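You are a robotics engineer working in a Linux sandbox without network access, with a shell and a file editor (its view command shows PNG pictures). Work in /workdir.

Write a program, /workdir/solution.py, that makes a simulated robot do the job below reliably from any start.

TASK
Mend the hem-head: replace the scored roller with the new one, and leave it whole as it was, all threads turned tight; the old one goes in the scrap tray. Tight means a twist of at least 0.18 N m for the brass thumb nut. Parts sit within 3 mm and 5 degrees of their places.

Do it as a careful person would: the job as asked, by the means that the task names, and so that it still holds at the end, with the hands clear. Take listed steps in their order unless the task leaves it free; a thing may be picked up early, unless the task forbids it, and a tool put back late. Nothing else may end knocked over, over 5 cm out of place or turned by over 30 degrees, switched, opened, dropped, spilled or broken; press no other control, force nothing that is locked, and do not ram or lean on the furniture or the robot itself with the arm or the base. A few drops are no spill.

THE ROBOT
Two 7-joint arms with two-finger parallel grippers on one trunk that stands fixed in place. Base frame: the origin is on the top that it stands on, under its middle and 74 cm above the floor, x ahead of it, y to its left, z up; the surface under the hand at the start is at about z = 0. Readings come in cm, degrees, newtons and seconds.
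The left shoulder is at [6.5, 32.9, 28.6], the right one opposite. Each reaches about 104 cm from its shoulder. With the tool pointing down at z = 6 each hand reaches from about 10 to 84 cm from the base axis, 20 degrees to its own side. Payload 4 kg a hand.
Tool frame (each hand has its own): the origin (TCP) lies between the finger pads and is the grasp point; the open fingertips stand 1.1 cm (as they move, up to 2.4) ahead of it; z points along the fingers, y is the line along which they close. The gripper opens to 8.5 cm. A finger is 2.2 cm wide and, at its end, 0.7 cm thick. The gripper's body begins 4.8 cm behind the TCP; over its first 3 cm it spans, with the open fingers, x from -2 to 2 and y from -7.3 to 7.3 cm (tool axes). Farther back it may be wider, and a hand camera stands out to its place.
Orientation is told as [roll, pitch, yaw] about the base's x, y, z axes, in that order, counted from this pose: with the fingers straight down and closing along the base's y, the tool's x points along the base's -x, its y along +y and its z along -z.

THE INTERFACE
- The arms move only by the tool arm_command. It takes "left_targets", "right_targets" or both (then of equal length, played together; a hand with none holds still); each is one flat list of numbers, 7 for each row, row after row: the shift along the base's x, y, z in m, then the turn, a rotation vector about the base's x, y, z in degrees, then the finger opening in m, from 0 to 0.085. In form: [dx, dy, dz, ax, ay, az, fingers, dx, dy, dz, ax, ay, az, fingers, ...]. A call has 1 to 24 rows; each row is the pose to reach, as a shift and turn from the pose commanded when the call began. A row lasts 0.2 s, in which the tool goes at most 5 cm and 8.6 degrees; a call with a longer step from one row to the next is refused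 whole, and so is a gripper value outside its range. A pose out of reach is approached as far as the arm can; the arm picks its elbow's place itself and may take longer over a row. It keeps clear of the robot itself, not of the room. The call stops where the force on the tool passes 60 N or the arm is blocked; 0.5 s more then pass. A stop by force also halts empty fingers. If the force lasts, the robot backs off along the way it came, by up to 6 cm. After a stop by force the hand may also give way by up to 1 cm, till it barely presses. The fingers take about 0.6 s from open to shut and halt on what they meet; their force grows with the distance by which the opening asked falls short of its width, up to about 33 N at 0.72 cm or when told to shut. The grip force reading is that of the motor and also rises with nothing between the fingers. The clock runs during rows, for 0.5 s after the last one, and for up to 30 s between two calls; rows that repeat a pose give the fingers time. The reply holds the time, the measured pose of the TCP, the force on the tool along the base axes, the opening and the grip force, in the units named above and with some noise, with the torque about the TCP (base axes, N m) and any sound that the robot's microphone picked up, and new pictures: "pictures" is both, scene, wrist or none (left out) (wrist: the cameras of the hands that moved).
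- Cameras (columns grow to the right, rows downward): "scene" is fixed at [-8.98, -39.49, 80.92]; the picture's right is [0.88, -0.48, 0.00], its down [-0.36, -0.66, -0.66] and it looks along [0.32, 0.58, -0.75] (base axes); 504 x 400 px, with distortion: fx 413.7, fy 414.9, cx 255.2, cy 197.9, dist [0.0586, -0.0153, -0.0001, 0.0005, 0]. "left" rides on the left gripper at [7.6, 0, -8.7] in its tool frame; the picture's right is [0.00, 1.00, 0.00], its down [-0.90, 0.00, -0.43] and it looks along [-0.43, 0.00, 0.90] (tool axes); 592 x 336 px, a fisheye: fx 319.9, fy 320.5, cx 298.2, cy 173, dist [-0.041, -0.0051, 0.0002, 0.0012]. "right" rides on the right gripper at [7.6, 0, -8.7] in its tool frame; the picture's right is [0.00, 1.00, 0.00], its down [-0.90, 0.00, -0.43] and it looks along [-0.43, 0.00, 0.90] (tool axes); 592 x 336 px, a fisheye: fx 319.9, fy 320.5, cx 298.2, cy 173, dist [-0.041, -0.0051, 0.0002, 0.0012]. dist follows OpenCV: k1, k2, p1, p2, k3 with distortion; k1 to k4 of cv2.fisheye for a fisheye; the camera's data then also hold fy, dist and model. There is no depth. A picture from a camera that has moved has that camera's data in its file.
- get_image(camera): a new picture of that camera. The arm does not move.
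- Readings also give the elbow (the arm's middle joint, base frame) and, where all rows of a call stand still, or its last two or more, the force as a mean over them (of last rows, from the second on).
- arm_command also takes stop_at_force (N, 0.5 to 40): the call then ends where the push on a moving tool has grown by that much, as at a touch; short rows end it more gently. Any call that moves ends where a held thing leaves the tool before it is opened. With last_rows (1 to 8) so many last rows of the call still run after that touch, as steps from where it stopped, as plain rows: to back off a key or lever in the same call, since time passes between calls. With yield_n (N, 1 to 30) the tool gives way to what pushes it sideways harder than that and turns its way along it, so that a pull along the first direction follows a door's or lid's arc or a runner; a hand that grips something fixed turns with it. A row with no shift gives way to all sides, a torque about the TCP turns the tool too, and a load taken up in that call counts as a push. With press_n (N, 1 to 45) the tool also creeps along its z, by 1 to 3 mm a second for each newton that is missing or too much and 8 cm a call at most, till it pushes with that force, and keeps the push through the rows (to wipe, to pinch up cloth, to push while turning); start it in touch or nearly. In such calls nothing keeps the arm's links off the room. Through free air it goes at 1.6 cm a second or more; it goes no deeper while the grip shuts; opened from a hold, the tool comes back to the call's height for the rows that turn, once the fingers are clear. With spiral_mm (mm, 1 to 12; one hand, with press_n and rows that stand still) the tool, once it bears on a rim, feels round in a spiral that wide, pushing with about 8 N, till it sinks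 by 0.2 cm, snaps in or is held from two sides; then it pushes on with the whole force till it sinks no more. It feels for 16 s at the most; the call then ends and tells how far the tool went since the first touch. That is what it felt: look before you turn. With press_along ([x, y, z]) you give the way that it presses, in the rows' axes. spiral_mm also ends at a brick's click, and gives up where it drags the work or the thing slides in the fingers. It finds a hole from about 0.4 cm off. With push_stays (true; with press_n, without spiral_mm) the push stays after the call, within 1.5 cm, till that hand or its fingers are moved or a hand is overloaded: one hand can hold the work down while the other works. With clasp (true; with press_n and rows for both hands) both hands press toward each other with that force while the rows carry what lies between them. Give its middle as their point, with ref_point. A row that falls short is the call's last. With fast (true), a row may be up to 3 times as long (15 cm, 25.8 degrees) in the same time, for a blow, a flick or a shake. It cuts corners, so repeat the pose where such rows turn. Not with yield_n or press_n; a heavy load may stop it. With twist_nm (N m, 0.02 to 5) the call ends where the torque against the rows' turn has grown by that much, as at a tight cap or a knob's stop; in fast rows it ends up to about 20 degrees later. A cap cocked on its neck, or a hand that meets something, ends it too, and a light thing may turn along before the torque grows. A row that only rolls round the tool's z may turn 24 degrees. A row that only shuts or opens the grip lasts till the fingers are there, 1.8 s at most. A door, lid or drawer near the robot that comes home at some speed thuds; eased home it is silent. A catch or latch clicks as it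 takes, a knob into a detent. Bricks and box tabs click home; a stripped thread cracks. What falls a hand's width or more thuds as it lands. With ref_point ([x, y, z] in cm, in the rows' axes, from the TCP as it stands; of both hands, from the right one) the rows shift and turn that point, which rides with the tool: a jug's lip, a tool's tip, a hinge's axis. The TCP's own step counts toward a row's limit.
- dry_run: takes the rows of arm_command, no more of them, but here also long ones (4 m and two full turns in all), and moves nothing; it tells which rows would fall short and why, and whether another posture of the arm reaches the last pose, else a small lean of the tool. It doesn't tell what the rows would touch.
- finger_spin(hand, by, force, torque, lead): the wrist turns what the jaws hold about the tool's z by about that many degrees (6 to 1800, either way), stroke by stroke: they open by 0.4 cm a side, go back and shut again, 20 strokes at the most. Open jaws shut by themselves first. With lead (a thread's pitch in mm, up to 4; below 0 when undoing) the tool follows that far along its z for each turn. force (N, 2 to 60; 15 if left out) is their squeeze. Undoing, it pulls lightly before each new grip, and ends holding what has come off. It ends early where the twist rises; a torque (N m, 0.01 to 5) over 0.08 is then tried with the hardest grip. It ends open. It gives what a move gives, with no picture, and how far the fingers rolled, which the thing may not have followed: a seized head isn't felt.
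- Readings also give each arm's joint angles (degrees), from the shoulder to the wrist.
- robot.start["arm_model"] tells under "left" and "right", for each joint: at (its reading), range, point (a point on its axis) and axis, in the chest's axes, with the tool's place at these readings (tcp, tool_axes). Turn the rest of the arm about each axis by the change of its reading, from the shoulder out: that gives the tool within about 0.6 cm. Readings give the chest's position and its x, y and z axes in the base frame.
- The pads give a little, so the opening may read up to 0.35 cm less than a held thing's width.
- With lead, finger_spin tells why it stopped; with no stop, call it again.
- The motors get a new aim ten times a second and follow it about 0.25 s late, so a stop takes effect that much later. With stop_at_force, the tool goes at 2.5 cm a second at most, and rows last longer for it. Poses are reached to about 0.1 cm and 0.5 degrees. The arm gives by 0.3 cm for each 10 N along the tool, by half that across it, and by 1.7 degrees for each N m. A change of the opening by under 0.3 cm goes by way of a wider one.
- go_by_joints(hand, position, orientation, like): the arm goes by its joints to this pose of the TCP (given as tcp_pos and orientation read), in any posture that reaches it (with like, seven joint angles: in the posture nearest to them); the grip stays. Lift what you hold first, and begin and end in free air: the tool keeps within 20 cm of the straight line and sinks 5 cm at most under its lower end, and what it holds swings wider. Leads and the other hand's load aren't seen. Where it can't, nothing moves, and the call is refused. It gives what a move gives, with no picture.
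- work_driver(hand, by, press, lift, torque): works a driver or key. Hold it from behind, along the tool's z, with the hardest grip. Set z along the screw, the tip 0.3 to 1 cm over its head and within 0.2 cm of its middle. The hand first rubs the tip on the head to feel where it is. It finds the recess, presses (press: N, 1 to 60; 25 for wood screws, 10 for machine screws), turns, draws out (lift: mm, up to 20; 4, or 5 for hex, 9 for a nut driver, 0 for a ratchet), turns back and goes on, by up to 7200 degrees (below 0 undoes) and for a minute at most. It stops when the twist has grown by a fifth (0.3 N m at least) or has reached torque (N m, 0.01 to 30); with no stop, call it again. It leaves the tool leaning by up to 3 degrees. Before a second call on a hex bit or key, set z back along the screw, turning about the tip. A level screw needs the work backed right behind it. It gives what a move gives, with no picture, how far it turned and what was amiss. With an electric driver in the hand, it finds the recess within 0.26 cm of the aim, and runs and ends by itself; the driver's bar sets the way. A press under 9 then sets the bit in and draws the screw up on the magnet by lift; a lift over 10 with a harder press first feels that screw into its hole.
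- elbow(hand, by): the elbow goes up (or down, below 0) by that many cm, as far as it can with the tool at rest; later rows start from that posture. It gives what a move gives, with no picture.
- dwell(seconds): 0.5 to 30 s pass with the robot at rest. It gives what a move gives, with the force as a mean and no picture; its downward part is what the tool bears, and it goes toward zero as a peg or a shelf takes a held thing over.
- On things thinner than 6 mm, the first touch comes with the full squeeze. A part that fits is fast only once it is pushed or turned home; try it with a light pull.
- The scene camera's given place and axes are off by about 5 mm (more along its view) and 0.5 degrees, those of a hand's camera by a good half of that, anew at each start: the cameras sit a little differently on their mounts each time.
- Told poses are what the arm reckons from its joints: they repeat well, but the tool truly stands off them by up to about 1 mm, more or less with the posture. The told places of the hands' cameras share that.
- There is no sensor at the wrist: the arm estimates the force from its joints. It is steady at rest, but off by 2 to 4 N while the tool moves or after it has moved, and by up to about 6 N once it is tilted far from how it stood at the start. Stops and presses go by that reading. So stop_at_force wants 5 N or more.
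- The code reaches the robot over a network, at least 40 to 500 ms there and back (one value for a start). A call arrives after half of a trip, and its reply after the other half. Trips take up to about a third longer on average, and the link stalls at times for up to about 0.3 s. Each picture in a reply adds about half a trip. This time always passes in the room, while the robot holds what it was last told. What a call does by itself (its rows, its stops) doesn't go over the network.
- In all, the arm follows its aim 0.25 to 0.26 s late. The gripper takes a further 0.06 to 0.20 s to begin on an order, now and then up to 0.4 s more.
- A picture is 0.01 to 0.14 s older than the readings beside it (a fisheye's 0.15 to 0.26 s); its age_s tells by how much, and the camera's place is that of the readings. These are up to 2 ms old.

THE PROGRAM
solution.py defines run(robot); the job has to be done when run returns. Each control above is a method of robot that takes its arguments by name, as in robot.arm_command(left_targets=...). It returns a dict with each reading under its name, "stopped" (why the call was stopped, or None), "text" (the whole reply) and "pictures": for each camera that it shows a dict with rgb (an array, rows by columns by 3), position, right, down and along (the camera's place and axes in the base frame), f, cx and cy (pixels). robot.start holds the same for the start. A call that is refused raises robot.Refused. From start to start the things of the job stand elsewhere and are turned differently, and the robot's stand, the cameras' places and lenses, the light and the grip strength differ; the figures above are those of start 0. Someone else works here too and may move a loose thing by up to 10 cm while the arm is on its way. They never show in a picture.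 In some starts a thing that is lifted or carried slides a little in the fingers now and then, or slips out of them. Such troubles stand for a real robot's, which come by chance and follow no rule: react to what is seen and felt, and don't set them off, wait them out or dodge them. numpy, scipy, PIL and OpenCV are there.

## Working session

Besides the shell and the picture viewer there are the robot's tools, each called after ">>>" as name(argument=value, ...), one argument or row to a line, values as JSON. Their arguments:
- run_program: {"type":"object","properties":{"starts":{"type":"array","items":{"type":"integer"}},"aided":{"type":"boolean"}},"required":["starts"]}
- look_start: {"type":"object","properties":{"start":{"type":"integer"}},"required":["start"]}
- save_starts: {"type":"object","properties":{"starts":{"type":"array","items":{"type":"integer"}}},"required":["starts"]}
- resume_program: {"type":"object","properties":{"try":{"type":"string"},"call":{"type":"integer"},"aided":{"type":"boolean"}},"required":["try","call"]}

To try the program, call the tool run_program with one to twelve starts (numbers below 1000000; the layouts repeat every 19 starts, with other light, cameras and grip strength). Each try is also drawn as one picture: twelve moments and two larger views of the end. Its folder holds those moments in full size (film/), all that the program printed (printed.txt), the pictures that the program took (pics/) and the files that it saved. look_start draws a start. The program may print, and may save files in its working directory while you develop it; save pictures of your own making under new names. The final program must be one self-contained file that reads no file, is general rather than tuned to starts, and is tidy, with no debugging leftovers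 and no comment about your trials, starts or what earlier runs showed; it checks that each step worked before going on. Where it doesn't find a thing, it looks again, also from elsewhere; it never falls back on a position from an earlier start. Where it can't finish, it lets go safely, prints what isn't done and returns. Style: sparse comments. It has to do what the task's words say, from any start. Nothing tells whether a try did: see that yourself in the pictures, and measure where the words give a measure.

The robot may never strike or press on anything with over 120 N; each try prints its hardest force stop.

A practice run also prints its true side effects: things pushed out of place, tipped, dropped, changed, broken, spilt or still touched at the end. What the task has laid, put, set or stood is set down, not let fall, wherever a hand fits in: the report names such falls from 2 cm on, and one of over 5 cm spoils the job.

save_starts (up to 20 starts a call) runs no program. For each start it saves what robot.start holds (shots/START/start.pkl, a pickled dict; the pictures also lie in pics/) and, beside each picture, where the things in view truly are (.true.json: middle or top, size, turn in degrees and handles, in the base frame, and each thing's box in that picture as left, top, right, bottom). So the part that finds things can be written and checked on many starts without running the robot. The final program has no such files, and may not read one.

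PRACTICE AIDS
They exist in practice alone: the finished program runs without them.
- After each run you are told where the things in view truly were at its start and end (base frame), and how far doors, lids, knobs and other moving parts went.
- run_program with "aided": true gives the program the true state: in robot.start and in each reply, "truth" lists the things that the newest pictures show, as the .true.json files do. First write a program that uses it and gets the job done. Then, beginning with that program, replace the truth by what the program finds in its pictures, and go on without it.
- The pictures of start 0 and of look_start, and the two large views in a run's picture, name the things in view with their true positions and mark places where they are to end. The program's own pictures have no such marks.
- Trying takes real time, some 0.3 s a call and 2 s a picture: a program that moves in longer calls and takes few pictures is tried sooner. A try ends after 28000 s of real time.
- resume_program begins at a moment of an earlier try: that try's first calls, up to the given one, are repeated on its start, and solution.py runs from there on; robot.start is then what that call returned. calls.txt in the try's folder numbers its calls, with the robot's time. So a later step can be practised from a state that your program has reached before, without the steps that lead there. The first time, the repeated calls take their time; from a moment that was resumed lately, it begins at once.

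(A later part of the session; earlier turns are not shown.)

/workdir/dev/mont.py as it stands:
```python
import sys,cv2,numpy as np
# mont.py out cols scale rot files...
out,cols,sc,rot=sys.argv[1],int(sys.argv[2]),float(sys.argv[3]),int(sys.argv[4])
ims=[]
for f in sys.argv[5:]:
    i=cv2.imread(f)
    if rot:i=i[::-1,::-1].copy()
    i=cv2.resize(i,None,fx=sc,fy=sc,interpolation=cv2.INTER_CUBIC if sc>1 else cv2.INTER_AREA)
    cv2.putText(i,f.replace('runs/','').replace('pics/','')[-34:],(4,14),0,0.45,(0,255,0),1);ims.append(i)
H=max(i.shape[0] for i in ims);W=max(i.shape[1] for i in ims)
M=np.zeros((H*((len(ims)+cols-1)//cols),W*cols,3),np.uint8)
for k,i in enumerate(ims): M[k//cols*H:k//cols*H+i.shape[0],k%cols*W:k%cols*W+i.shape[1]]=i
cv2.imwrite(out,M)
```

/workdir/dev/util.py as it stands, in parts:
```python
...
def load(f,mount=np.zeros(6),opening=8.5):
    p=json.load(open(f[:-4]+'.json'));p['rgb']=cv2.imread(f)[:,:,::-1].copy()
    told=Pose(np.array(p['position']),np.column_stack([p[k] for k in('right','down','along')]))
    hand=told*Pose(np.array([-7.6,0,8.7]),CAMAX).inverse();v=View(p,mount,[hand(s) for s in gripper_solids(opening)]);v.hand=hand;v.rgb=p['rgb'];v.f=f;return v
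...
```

```bash
cd /workdir && for r in 005 006 007 008; do echo "== $r"; sed -n '/^def run/,$p' runs/${r}_start0/solution.py | cut -c1-220; done; cut -c1-200 runs/006_start0/printed.txt | head -70
```

```text
== 005
def run(robot):
    a=Arm(robot)
    a.go([19,9.6,30],-90,g=8.5,pics='wrist')
    for y in (6,13.2):
        for yaw in (-45,-135,-225)[::1 if y==6 else -1]:
            a.go([19,y,17],yaw,pics='wrist')
    for y,spot in ((6,(30,-4)),(13.2,(30,-11))):
        a.go([19,y,19],-210,g=4.2)
        a.z(13.9,step=1.5)
        for i in range(16):
            p=a.p
            rows=[(p,-210,0)]+[(p,-210+23.9*k,0) for k in range(1,8)]
            o=a.rows(rows)
            if i<2:show('turn',o)
            o=a.z(p[2]+0.25,hold=2)
            if y==6: print(i,o['time_s'],o['right_tcp_pos'],o['right_ft_force'],o['right_grip_width'],o['stopped'])
            if o['right_ft_force'][2]>-2.5:
                o=a.z(p[2]+1,step=.2,stop_at_force=6);show('off? %d'%i,o)
                if not o['stopped']:break
            q=p+[0,0,0.058]
            a.rows([(q,a.yaw,0),(q,a.yaw,3.9)]+[(q,-210+23.9*k,3.9) for k in range(6,-1,-1)])
        park(a,spot,2.7,5,'nut')
    a.go([19,9.6,17],-90,g=8.5,pics='wrist')
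    a.z(12.6,g=5,step=1.5);show('grip',a.go(g=0))
    park(a,(30,-22),2.6,5,'bridge')
    a.go([19,9.6,17],-90,g=8.5,pics='wrist')
    a.go([19,9.6,17],-180,pics='wrist')
    a.go([19,6,15],-135,pics='wrist')
    a.z(10.1,g=6.5,step=1.5);show('grip',a.go(g=0))
    park(a,(40,-20),2.0,7,'bevel',-135)
    a.go([19,6,15],-135,g=8.5,pics='wrist')
    truth(a.o,'spacer','collar','bush','ring','sleeve')
    a.z(9.5,g=4.5,step=1.5);show('grip',a.go(g=0))
    park(a,(40,-30),2.6,5,'spacer',-135)
    a.go([19,6,15],-135,g=8.5,pics='wrist')
    a.z(9,g=7,step=1.5)
    show('down',a.z(7.3,step=.3,stop_at_force=6));show('grip',a.go(g=0))
    park(a,(13.3,-12.7),a.p[2]-4.5,7,'scored',-180)
    a.go([19,6,15],-135,g=8.5,pics='wrist')
    a.go([19,9.6,15],-180,pics='wrist')
    a.go([24,9.6,15],-180)
    a.go([24,9.6,9],-180,pics='wrist')
    print('.'*1500)
== 006
def run(robot):
    a=Arm(robot)
    for xy,z,g,yaw,name,to,seat in (((30.9,8),2.75,7,-180,'new',(19,6),4.9),((40,-30),2.6,4.5,-135,'spacer',(19,6),6.9),((40,-20),2.2,6.5,-135,'bevel',(19,6),8.1),((30.1,-21.92),2.6,4.5,-90,'bridge',(19,9.6),10)):
        fetch(a,xy,z,g,yaw,name,to,-90 if name=='bridge' else -135)
        show('in',a.z(z+seat-0.3,step=.4,stop_at_force=6));print('expected',z+seat)
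        a.go(g=g);o=a.z(17,pics='wrist',hold=2);truth(o,name)
    fetch(a,(30.1,-4),2.8,4.5,-90,'nut',(19,6),-45)
    show('in',a.z(2.8+11.2,step=.15,stop_at_force=6));truth(robot.get_image(camera='right'),'nut')
    for i in range(3):
        p=a.p
        show('turn',a.rows([(p,-45-20*k,0) for k in range(1,9)],press_n=4,twist_nm=.3));truth(robot.get_image(camera='right'),'nut')
        p=a.p
        show(' pull',a.z(p[2]+.4,step=.1,stop_at_force=6))
        if a.o['stopped']:
            a.go(g=3.9);a.go(yaw=-45);a.go([19,6,p[2]]);a.go(g=0)
        else:
            a.go(yaw=-45);a.go([19,6,p[2]])
== 007
def run(robot):
    a=Arm(robot);level(a)
    z=14.45
    for i in range(14):
        p=np.array([19,6,z]);a.go(p,-45,g=3.9)
        o=a.rows([(p,-45,0)]+[(p,-45-20*k,0) for k in range(1,9)],twist_nm=.25);brief('turn',o)
        if o['stopped'] or i>8: nutA(robot)
        if o['stopped']:break
        a.rows([(p,a.yaw,3.9)]+[(p,-45-20*k,3.9) for k in range(7,-1,-1)])
        z-=0.055
    brief('dwell',robot.dwell(seconds=.5))
    a.go(g=3.9);a.go(yaw=-90);brief('open',a.o)
    for tw in (.3,.45,.6,1.0):
        p=a.p;y=a.yaw
        o=a.rows([(p,y,0)]+[(p,y-2*k,0) for k in range(1,20)],twist_nm=tw);brief('turn %s'%tw,o);nutA(robot)
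        a.go(g=3.9);a.go(yaw=-90);brief('open',a.o)
    print('.'*1500)
== 008
def run(robot):
    a=Arm(robot)
    a.go(yaw=-90,g=3.9)
    nutA(robot)
    for tq in (.2,.3,.4,.6):
        o=a.sync(robot.finger_spin(hand='right',by=200,lead=1.25,force=30,torque=tq));show('spin %s'%tq,o);nutA(robot)
        a.g=3.9;a.go([19,6,13.87],-90);level(a)
    for dz in (0,4):
      a.z(13.87+dz)
      for st in (3,10,20):
        res=[]
        for tw in ((.3,.35,.4,.45,.55) if dz==0 else (.04,.08,.12,.16,.2)):
            p=a.p;y=a.yaw
            o=a.rows([(p,y,0)]+[(p,y-st*k,0) for k in range(1,7)],twist_nm=tw);res.append((tw,bool(o['stopped']),round(a.yaw+90),o['right_wrist_torque'][2]))
            a.go(g=3.9);a.go(yaw=-90)
        print(dz,st,res);nutA(robot)
    print('.'*1500)
   T new roller [30.9, 8.0, 1.0] [5.6, 5.5, 2.0] -179.0 0 [0.0, 2.0]
grip time_s: 337.9 | p: [30.91, 7.96, 2.81] | o: [0.7, -0.1, 179.9] | F: [-0.5, -0.4, 1.2] | mean force: [-0.44, 0.32, 0.92] | T: [0.19, -0.18, -0.1] | grip_width: 5.49 | grip_force: 32.9
   T new roller [19.0, 5.9, 14.3] [5.6, 5.5, 2.0] -135.0 0 [13.3, 15.3]
in time_s: 347.5 | p: [19.02, 6.05, 7.72] | o: [1.0, -0.2, -135.4] | F: [0.1, -0.1, -2.1] | T: [0.02, -0.11, 0.09] | grip_width: 5.49 | grip_force: 32.8 | stopped in row 22 (right hand): the force on 
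expected 7.65
   T new roller [19.0, 6.0, 5.9] [5.6, 5.5, 2.0] -135.0 0 [4.9, 6.9]
   T bronze spacer [40.0, -30.0, 0.6] [2.6, 2.5, 1.2] -91.0 0 [0.0, 1.2]
grip time_s: 359.2 | p: [40.04, -30.09, 2.59] | o: [0.9, -0.3, -134.8] | F: [-0.6, 0.0, 2.2] | mean force: [-0.58, 0.11, 1.88] | T: [-0.04, -0.2, 0.03] | grip_width: 2.55 | grip_force: 33.0
   T bronze spacer [19.1, 5.9, 13.9] [2.6, 2.5, 1.2] -92.0 0 [13.3, 14.5]
in time_s: 368.7 | p: [18.98, 5.97, 9.49] | o: [0.9, -0.3, -134.8] | F: [-0.7, 0.3, 1.1] | T: [0.0, -0.18, 0.09] | grip_width: 2.55 | grip_force: 33.0 | stopped in row 17 (right hand): the force on th
expected 9.5
   T bronze spacer [19.0, 6.0, 7.5] [2.6, 2.5, 1.2] -92.0 0 [6.9, 8.1]
   T bevelled pre-hem roller [40.0, -20.0, 0.9] [5.0, 4.9, 1.8] -90.0 0 [0.0, 1.8]
grip time_s: 380.1 | p: [40.03, -20.01, 2.2] | o: [0.8, -0.2, -134.8] | F: [-0.4, 0.1, 1.1] | mean force: [-0.29, 0.08, 1.01] | T: [-0.01, -0.19, 0.07] | grip_width: 4.96 | grip_force: 32.8
   T bevelled pre-hem roller [19.1, 5.9, 14.2] [5.0, 4.9, 1.8] -89.0 0 [13.3, 15.1]
in time_s: 388.5 | p: [19.01, 6.0, 10.3] | o: [0.9, -0.3, -134.8] | F: [0.0, -0.4, -1.2] | T: [0.14, 0.01, -0.06] | grip_width: 4.96 | grip_force: 33.1 | stopped in row 14 (right hand): the force on t
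expected 10.3
   T bevelled pre-hem roller [19.0, 6.0, 9.0] [5.0, 4.9, 1.8] -89.0 0 [8.1, 9.9]
   T blue bearing bridge [30.1, -21.9, 0.6] [10.4, 3.0, 1.2] -90.0 0 [0.0, 1.2]
grip time_s: 398.2 | p: [30.13, -21.93, 2.59] | o: [0.8, -0.3, -90.2] | F: [0.1, -0.1, 0.6] | mean force: [-0.39, 0.08, 0.48] | T: [0.08, -0.21, 0.05] | grip_width: 3.0 | grip_force: 32.4
   T blue bearing bridge [19.1, 9.5, 14.0] [10.4, 3.0, 1.2] -90.0 0 [13.3, 14.6]
in time_s: 405.9 | p: [19.0, 9.54, 12.58] | o: [0.8, -0.3, -90.2] | F: [0.5, -0.1, -0.5] | T: [0.01, -0.01, 0.02] | grip_width: 3.0 | grip_force: 32.9 | stopped in row 10 (right hand): the force on th
expected 12.6
   T blue bearing bridge [19.0, 9.5, 10.6] [10.4, 3.0, 1.2] -90.0 0 [10.0, 11.2]
   T brass thumb nut [30.1, -4.0, 0.9] [3.0, 3.0, 1.8] -130.0 0 [0.0, 1.8]
   T brass thumb nut [30.0, -11.0, 0.9] [3.0, 3.0, 1.8] 24.0 0 [0.0, 1.8]
grip time_s: 415.8 | p: [30.07, -3.92, 2.74] | o: [0.9, -0.3, -89.8] | F: [0.0, -0.3, 1.1] | mean force: [0.11, -0.32, 0.96] | T: [0.05, -0.26, -0.07] | grip_width: 2.91 | grip_force: 32.7
   T brass thumb nut [19.2, 5.9, 14.2] [3.0, 3.0, 1.8] -86.0 0 [13.3, 15.1]
   T brass thumb nut [30.0, -11.0, 0.9] [3.0, 3.0, 1.8] 24.0 0 [0.0, 1.8]
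in time_s: 423.9 | p: [18.92, 6.02, 14.64] | o: [0.8, -0.2, -44.9] | F: [-1.9, 2.6, 1.7] | T: [-0.09, 0.02, -0.07] | grip_width: 2.91 | grip_force: 32.6 | stopped in row 13 (right hand): the force on 
   T brass thumb nut [19.0, 6.0, 12.8] [3.0, 3.0, 1.8] -87.0 0 [11.9, 13.7]
   T brass thumb nut [30.0, -11.0, 0.9] [3.0, 3.0, 1.8] 24.0 0 [0.0, 1.8]
turn time_s: 429.8 | p: [19.04, 5.99, 14.58] | o: [0.7, -0.4, 154.9] | F: [0.3, 0.1, 4.0] | T: [-0.02, -0.1, -0.12] | grip_width: 2.91 | grip_force: 32.6
   T brass thumb nut [19.0, 6.0, 12.8] [3.0, 3.0, 1.8] 112.0 0 [11.9, 13.7]
   T brass thumb nut [30.0, -11.0, 0.9] [3.0, 3.0, 1.8] 24.0 0 [0.0, 1.8]
 pull time_s: 431.7 | p: [19.04, 5.99, 14.58] | o: [0.7, -0.4, 155.0] | F: [0.5, 0.1, 0.2] | T: [0.04, -0.17, -0.12] | grip_width: 2.91 | grip_force: 33.3 | stopped in row 5 (right hand): the force on
turn time_s: 442.4 | p: [18.98, 6.01, 14.53] | o: [0.7, -0.2, 154.9] | F: [-1.2, -0.6, 3.7] | T: [0.05, -0.12, -0.05] | grip_width: 2.91 | grip_force: 32.8
   T brass thumb nut [19.0, 6.0, 12.7] [3.0, 3.0, 1.8] -42.0 0 [11.8, 13.6]
   T brass thumb nut [30.0, -11.0, 0.9] [3.0, 3.0, 1.8] 24.0 0 [0.0, 1.8]
 pull time_s: 444.4 | p: [18.98, 6.01, 14.53] | o: [0.6, -0.2, 155.0] | F: [-0.6, -0.3, 0.3] | T: [0.09, -0.14, -0.14] | grip_width: 2.91 | grip_force: 33.6 | stopped in row 5 (right hand): the force 
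turn time_s: 455.5 | p: [18.95, 6.03, 14.48] | o: [0.6, -0.2, 155.0] | F: [-2.3, -1.3, 5.8] | T: [0.16, -0.09, 0.03] | grip_width: 2.97 | grip_force: 32.3
   T brass thumb nut [19.0, 6.0, 12.7] [3.0, 3.0, 1.8] 159.0 0 [11.8, 13.6]
   T brass thumb nut [30.0, -11.0, 0.9] [3.0, 3.0, 1.8] 24.0 0 [0.0, 1.8]
 pull time_s: 457.1 | p: [18.95, 6.03, 14.48] | o: [0.6, -0.2, 155.0] | F: [-2.3, 1.1, -2.5] | T: [0.26, -0.16, 0.01] | grip_width: 2.97 | grip_force: 32.7
```

```bash
cd /workdir && ls runs/006_start0/pics | grep png | tr '\n' ' '; ls runs/005_start0/pics | grep png | tr '\n' ' '; python3 dev/mont.py m1.png 4 0.6 1 $(ls runs/006_start0/pics/*right.png | head -24)
```

```text
191_right.png 194_right.png 199_right.png 203_right.png 206_right.png 211_right.png 215_right.png 218_right.png 223_right.png 227_right.png 230_right.png 235_right.png 238_right.png 242_right.png 247_right.png 249_right.png 251_right.png 259_right.png 267_right.png 000_left.png 000_right.png 000_scene.png 001_right.png 002_right.png 003_right.png 005_right.png 006_right.png 007_right.png 008_right.png 067_right.png 073_right.png 131_right.png 136_right.png 138_right.png 142_right.png 147_right.png 150_right.png 151_right.png 152_right.png 155_right.png 161_right.png 163_right.png 166_right.png 172_right.png 174_right.png 179_right.png 184_right.png 186_right.png 187_right.png 190_right.png 
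```

View /workdir/m1.png

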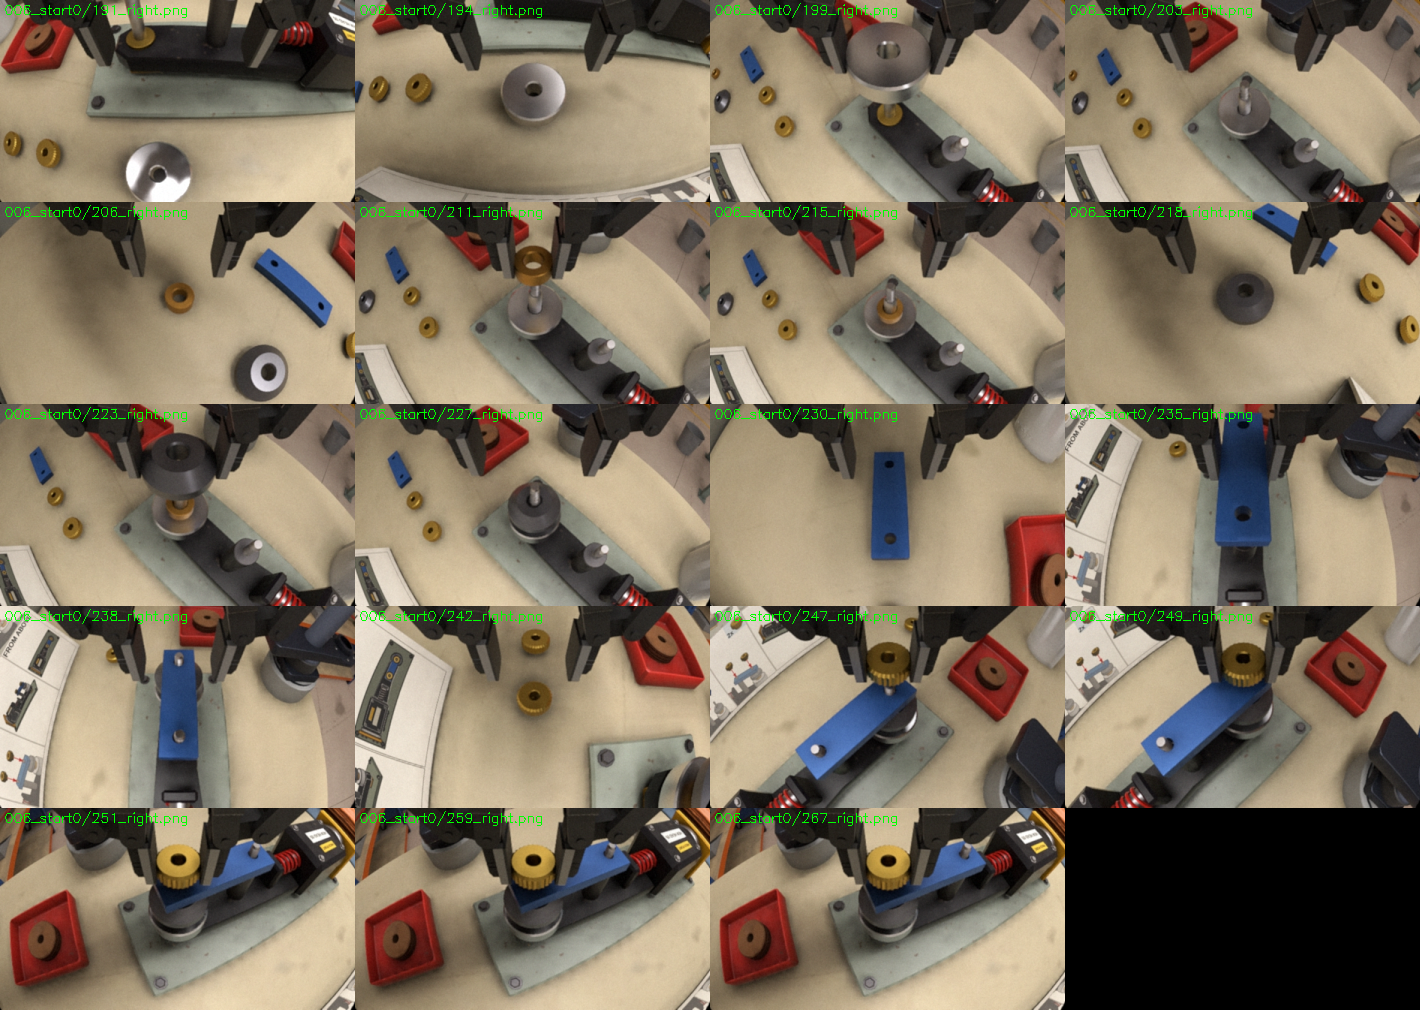

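```bash
cd /workdir && cut -c1-150 runs/010_start4/printed.txt | head -24; python3 - <<'E'
import pickle
for s in range(19):
    d=pickle.load(open(f'shots/{s}/start.pkl','rb'))
    print(s,d['right_tcp_pos'],d['right_orientation'],[round(v) for v in d['right_joint angles']],d['left_tcp_pos'],d['left_orientation'])
E
sed -n '/^def park/,/^def run/p' runs/005_start0/solution.py; sed -n 14,22p runs/005_start0/printed.txt | cut -c1-330; grep -h "spin 0.3" runs/008_start0/printed.txt | cut -c1-600
```

```text
[-2.2, 4.5, 20.9, 91.4, -1.6, 84.3, -156.8]
start 0.0 [49, 25, 0, 78, 0, 77, 130] [18, -20, 67] [37.44, 3.88, 28.49] 
[-48.4, 20.4, 48.4, 73.8, -15.4, 92.5, -115.6] [15.5, 44.8, 67.9]
up 3.6 [49, 24, -1, 72, 0, 84, 130] [18, -20, 67] [37.39, 3.88, 32.98] 
go 6.5 [60, 11, 15, 90, -3, 79, 45] [10, -26, 70] [31.99, -3.94, 32.98] 
go 9.5 [56, 10, 28, 92, -5, 79, -28] [11, -27, 70] [37.97, -12.01, 33.0] 
go 11.6 [79, 28, 22, 66, -10, 87, -59] [10, -13, 65] [25.89, 14.03, 32.87] 
go 14.1 [84, 51, 19, 44, -14, 87, -72] [10, 0, 55] [19.13, 29.61, 22.1] 
elbow 15.2 [84, 51, 19, 44, -14, 87, -72] [10, 0, 55] [19.12, 29.6, 22.08] 
chest axes: [[1.0, 0.0, 0.0], [0.0, 1.0, 0.0], [0.0, 0.0, 1.0]]
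-235 19.2 [92, 63, 50, 38, -43, 90, -119] [5, 5, 47] [18.98, 33.17, 15.96] 
-180 20.7 [82, 59, 11, 36, -10, 85, -75] [12, 3, 50] [18.96, 33.19, 16.11] 
-120 22.3 [71, 62, -29, 35, 26, 86, -28] [18, 2, 49] [19.08, 33.2, 16.05] 
-60 24.1 [68, 64, -43, 36, 38, 88, 28] [20, 2, 47] [18.97, 33.18, 16.01] 
REACH time_s: 25.1 | p: [19.06, 33.25, 16.04] | o: [0.2, 0.0, -50.1] | F: [-0.8, 0.0, 1.1] | T: [-0.02, 0.01, -0.1] | grip_width: 3.96 | grip_force: 0
-30 25.1 [68, 65, -49, 35, 43, 90, 37] [21, 2, 47] [19.06, 33.25, 16.04] 
-235 28.7 [91, 62, 45, 38, -39, 89, -120] [6, 4, 48] [18.99, 33.26, 16.0] 
-60 32.2 [69, 64, -42, 35, 37, 88, 29] [20, 2, 47] [19.04, 33.18, 16.06] 
-235 35.7 [91, 62, 45, 38, -39, 89, -121] [6, 4, 48] [18.95, 33.23, 16.02] 
-60 39.2 [69, 64, -42, 35, 37, 88, 28] [20, 2, 48] [18.94, 33.19, 16.03] 
elbow 41.7 [78, 59, -1, 36, 1, 84, 40] [14, 2, 50] [18.97, 33.22, 16.01] 
go 44.3 [84, 38, 15, 76, -10, 68, -24] [9, -7, 62] [18.89, 20.01, 19.03] 
go 45.9 [99, 28, 13, 92, -7, 60, -39] [3, -13, 66] [5.7, 14.13, 18.98] 
go 47.4 [97, 41, 11, 100, -11, 40, -36] [3, -5, 60] [5.76, 14.18, 4.94] 
0 [36.99, -6.75, 37.87] [0.1, 0.1, 0.0] [40, 13, 0, 79, 0, 88, 140] [34.59, 30.28, 37.45] [0.0, 0.0, 0.0]
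1 [37.13, 6.04, 35.72] [0.0, 0.0, 0.0] [53, 26, 4, 64, -2, 90, 130] [37.59, 46.09, 31.63] [0.1, -0.1, -0.2]
2 [37.47, 3.9, 28.48] [0.0, -0.1, 0.0] [50, 25, 2, 78, -1, 77, 131] [40.75, 53.81, 38.25] [0.0, 0.0, -0.1]
3 [37.61, 0.11, 28.45] [0.0, 0.0, 0.1] [45, 22, -1, 84, 0, 75, 133] [40.37, 36.44, 31.55] [0.0, -0.1, 0.1]
4 [37.44, 3.88, 28.49] [0.0, 0.0, 0.0] [49, 25, 0, 78, 0, 77, 130] [38.5, 45.43, 36.48] [0.0, 0.0, 0.0]
5 [37.62, 0.83, 34.05] [0.0, 0.0, 0.1] [47, 21, 0, 74, 0, 85, 133] [35.21, 45.62, 35.78] [0.0, 0.0, 0.1]
6 [37.44, 3.54, 34.4] [0.0, 0.0, 0.0] [52, 24, 5, 70, -2, 87, 132] [46.07, 45.73, 31.64] [0.1, -0.1, -0.1]
7 [37.63, -0.14, 28.48] [0.0, 0.0, 0.0] [45, 21, -2, 84, 1, 75, 134] [40.67, 45.5, 32.04] [0.0, 0.0, 0.0]
8 [37.62, 1.71, 28.5] [0.0, 0.0, 0.0] [47, 23, -1, 81, 0, 76, 132] [41.44, 47.14, 37.15] [0.0, -0.1, 0.2]
9 [37.63, 0.54, 28.45] [0.0, 0.0, 0.1] [45, 22, -2, 83, 1, 75, 133] [39.58, 48.68, 38.54] [0.0, 0.0, 0.1]
10 [37.4, 4.04, 28.44] [0.0, 0.0, 0.0] [49, 25, 0, 78, 0, 77, 130] [37.7, 50.23, 35.94] [0.0, 0.0, 0.1]
11 [37.21, -5.35, 41.02] [0.0, 0.0, 0.1] [41, 14, -1, 71, 0, 95, 138] [42.25, 34.23, 34.56] [0.0, -0.1, 0.1]
12 [45.85, 3.42, 36.83] [0.1, 0.0, 0.0] [42, 33, 0, 50, 0, 97, 138] [41.44, 47.05, 39.3] [0.0, 0.0, 0.0]
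13 [45.95, 1.06, 36.0] [0.0, 0.0, 0.0] [40, 30, 0, 56, 0, 94, 140] [43.8, 51.98, 34.32] [-0.1, 0.0, 0.1]
14 [37.29, 5.32, 31.59] [0.0, 0.0, 0.0] [51, 26, 1, 72, 0, 83, 130] [36.17, 55.66, 39.4] [0.0, -0.1, 0.0]
15 [37.42, 4.24, 31.27] [0.1, 0.0, 0.0] [51, 25, 2, 74, -1, 82, 131] [37.99, 54.52, 40.91] [0.0, 0.0, 0.0]
16 [45.95, 1.64, 36.53] [0.0, 0.0, 0.3] [39, 31, -3, 54, 1, 95, 139] [42.22, 46.35, 37.16] [0.0, 0.0, 0.0]
17 [37.12, 5.97, 33.61] [0.1, 0.0, 0.0] [53, 26, 3, 67, -1, 87, 130] [40.93, 47.49, 37.37] [0.0, -0.1, -0.2]
18 [37.16, 5.93, 28.48] [0.0, -0.1, 0.1] [54, 27, 5, 75, -2, 78, 131] [38.74, 60.14, 36.59] [0.1, 0.0, -0.1]
def park(a,xy,z,g,name,yaw=-90,high=19):
    o=a.z(high,step=1.5,pics='wrist');show('lift '+name,o);truth(o,name)
    a.go([*xy,high],yaw)
    a.z(z+1)
    show(' set',a.z(z-0.4,step=0.2,stop_at_force=5))
    a.go(g=g)
    o=a.z(z+5,pics='wrist');truth(o,name)
    a.z(high)
def run(robot):
10 99.4 [18.98, 6.02, 14.6] [-5.8, 0.8, -4.7] 2.91 None
11 106.7 [18.87, 6.09, 14.62] [-6.8, 3.1, -6.4] 2.97 None
12 114.3 [18.96, 6.05, 14.87] [-4.2, 0.4, -1.2] 2.97 None
off? 12 time_s: 116.4 | p: [19.05, 6.01, 15.64] | o: [-0.1, 0.0, -42.6] | F: [-0.2, -0.5, -1.0] | T: [0.12, -0.24, -0.1] | grip_width: 2.97 | grip_force: 32.6
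lift nut time_s: 117.6 | p: [19.01, 5.98, 19.03] | o: [-0.1, 0.0, -42.6] | F: [0.3, 0.1, -1.4] | T: [0.03, -0.26, -0.1] | grip_width: 2.97 | grip_force: 33.1
   T brass thumb nut [19.1, 5.9, 17.1] [3.0, 3.0, 1.8] -82.0 1 [16.2, 18.1]
   T brass thumb nut [19.0, 13.2, 12.1] [3.0, 3.0, 1.8] -90.0 0 [11.2, 13.0]
 set time_s: 123.6 | p: [30.07, -3.93, 2.78] | o: [0.1, 0.3, -90.0] | F: [0.9, 0.3, -0.6] | T: [0.19, -0.04, -0.06] | grip_width: 2.91 | grip_force: 32.5 | stopped in row 7 (right hand): the force on the tool changed by as much as was asked; 
   T brass thumb nut [30.1, -4.0, 0.9] [3.0, 3.0, 1.8] -130.0 0 [0.0, 1.8]
spin 0.3 time_s: 557.5 | p: [18.99, 5.97, 13.84] | o: [-0.2, -0.3, -99.1] | F: [-0.5, -0.4, 0.3] | mean force: [-0.77, -0.52, 0.33] | T: [0.11, -0.17, -0.02] | grip_width: 4.45 | grip_force: 0.1 | fingers rolled: 1.0 | strokes: 2 | stopped: the twist at the wrist rose to the torque asked for
```

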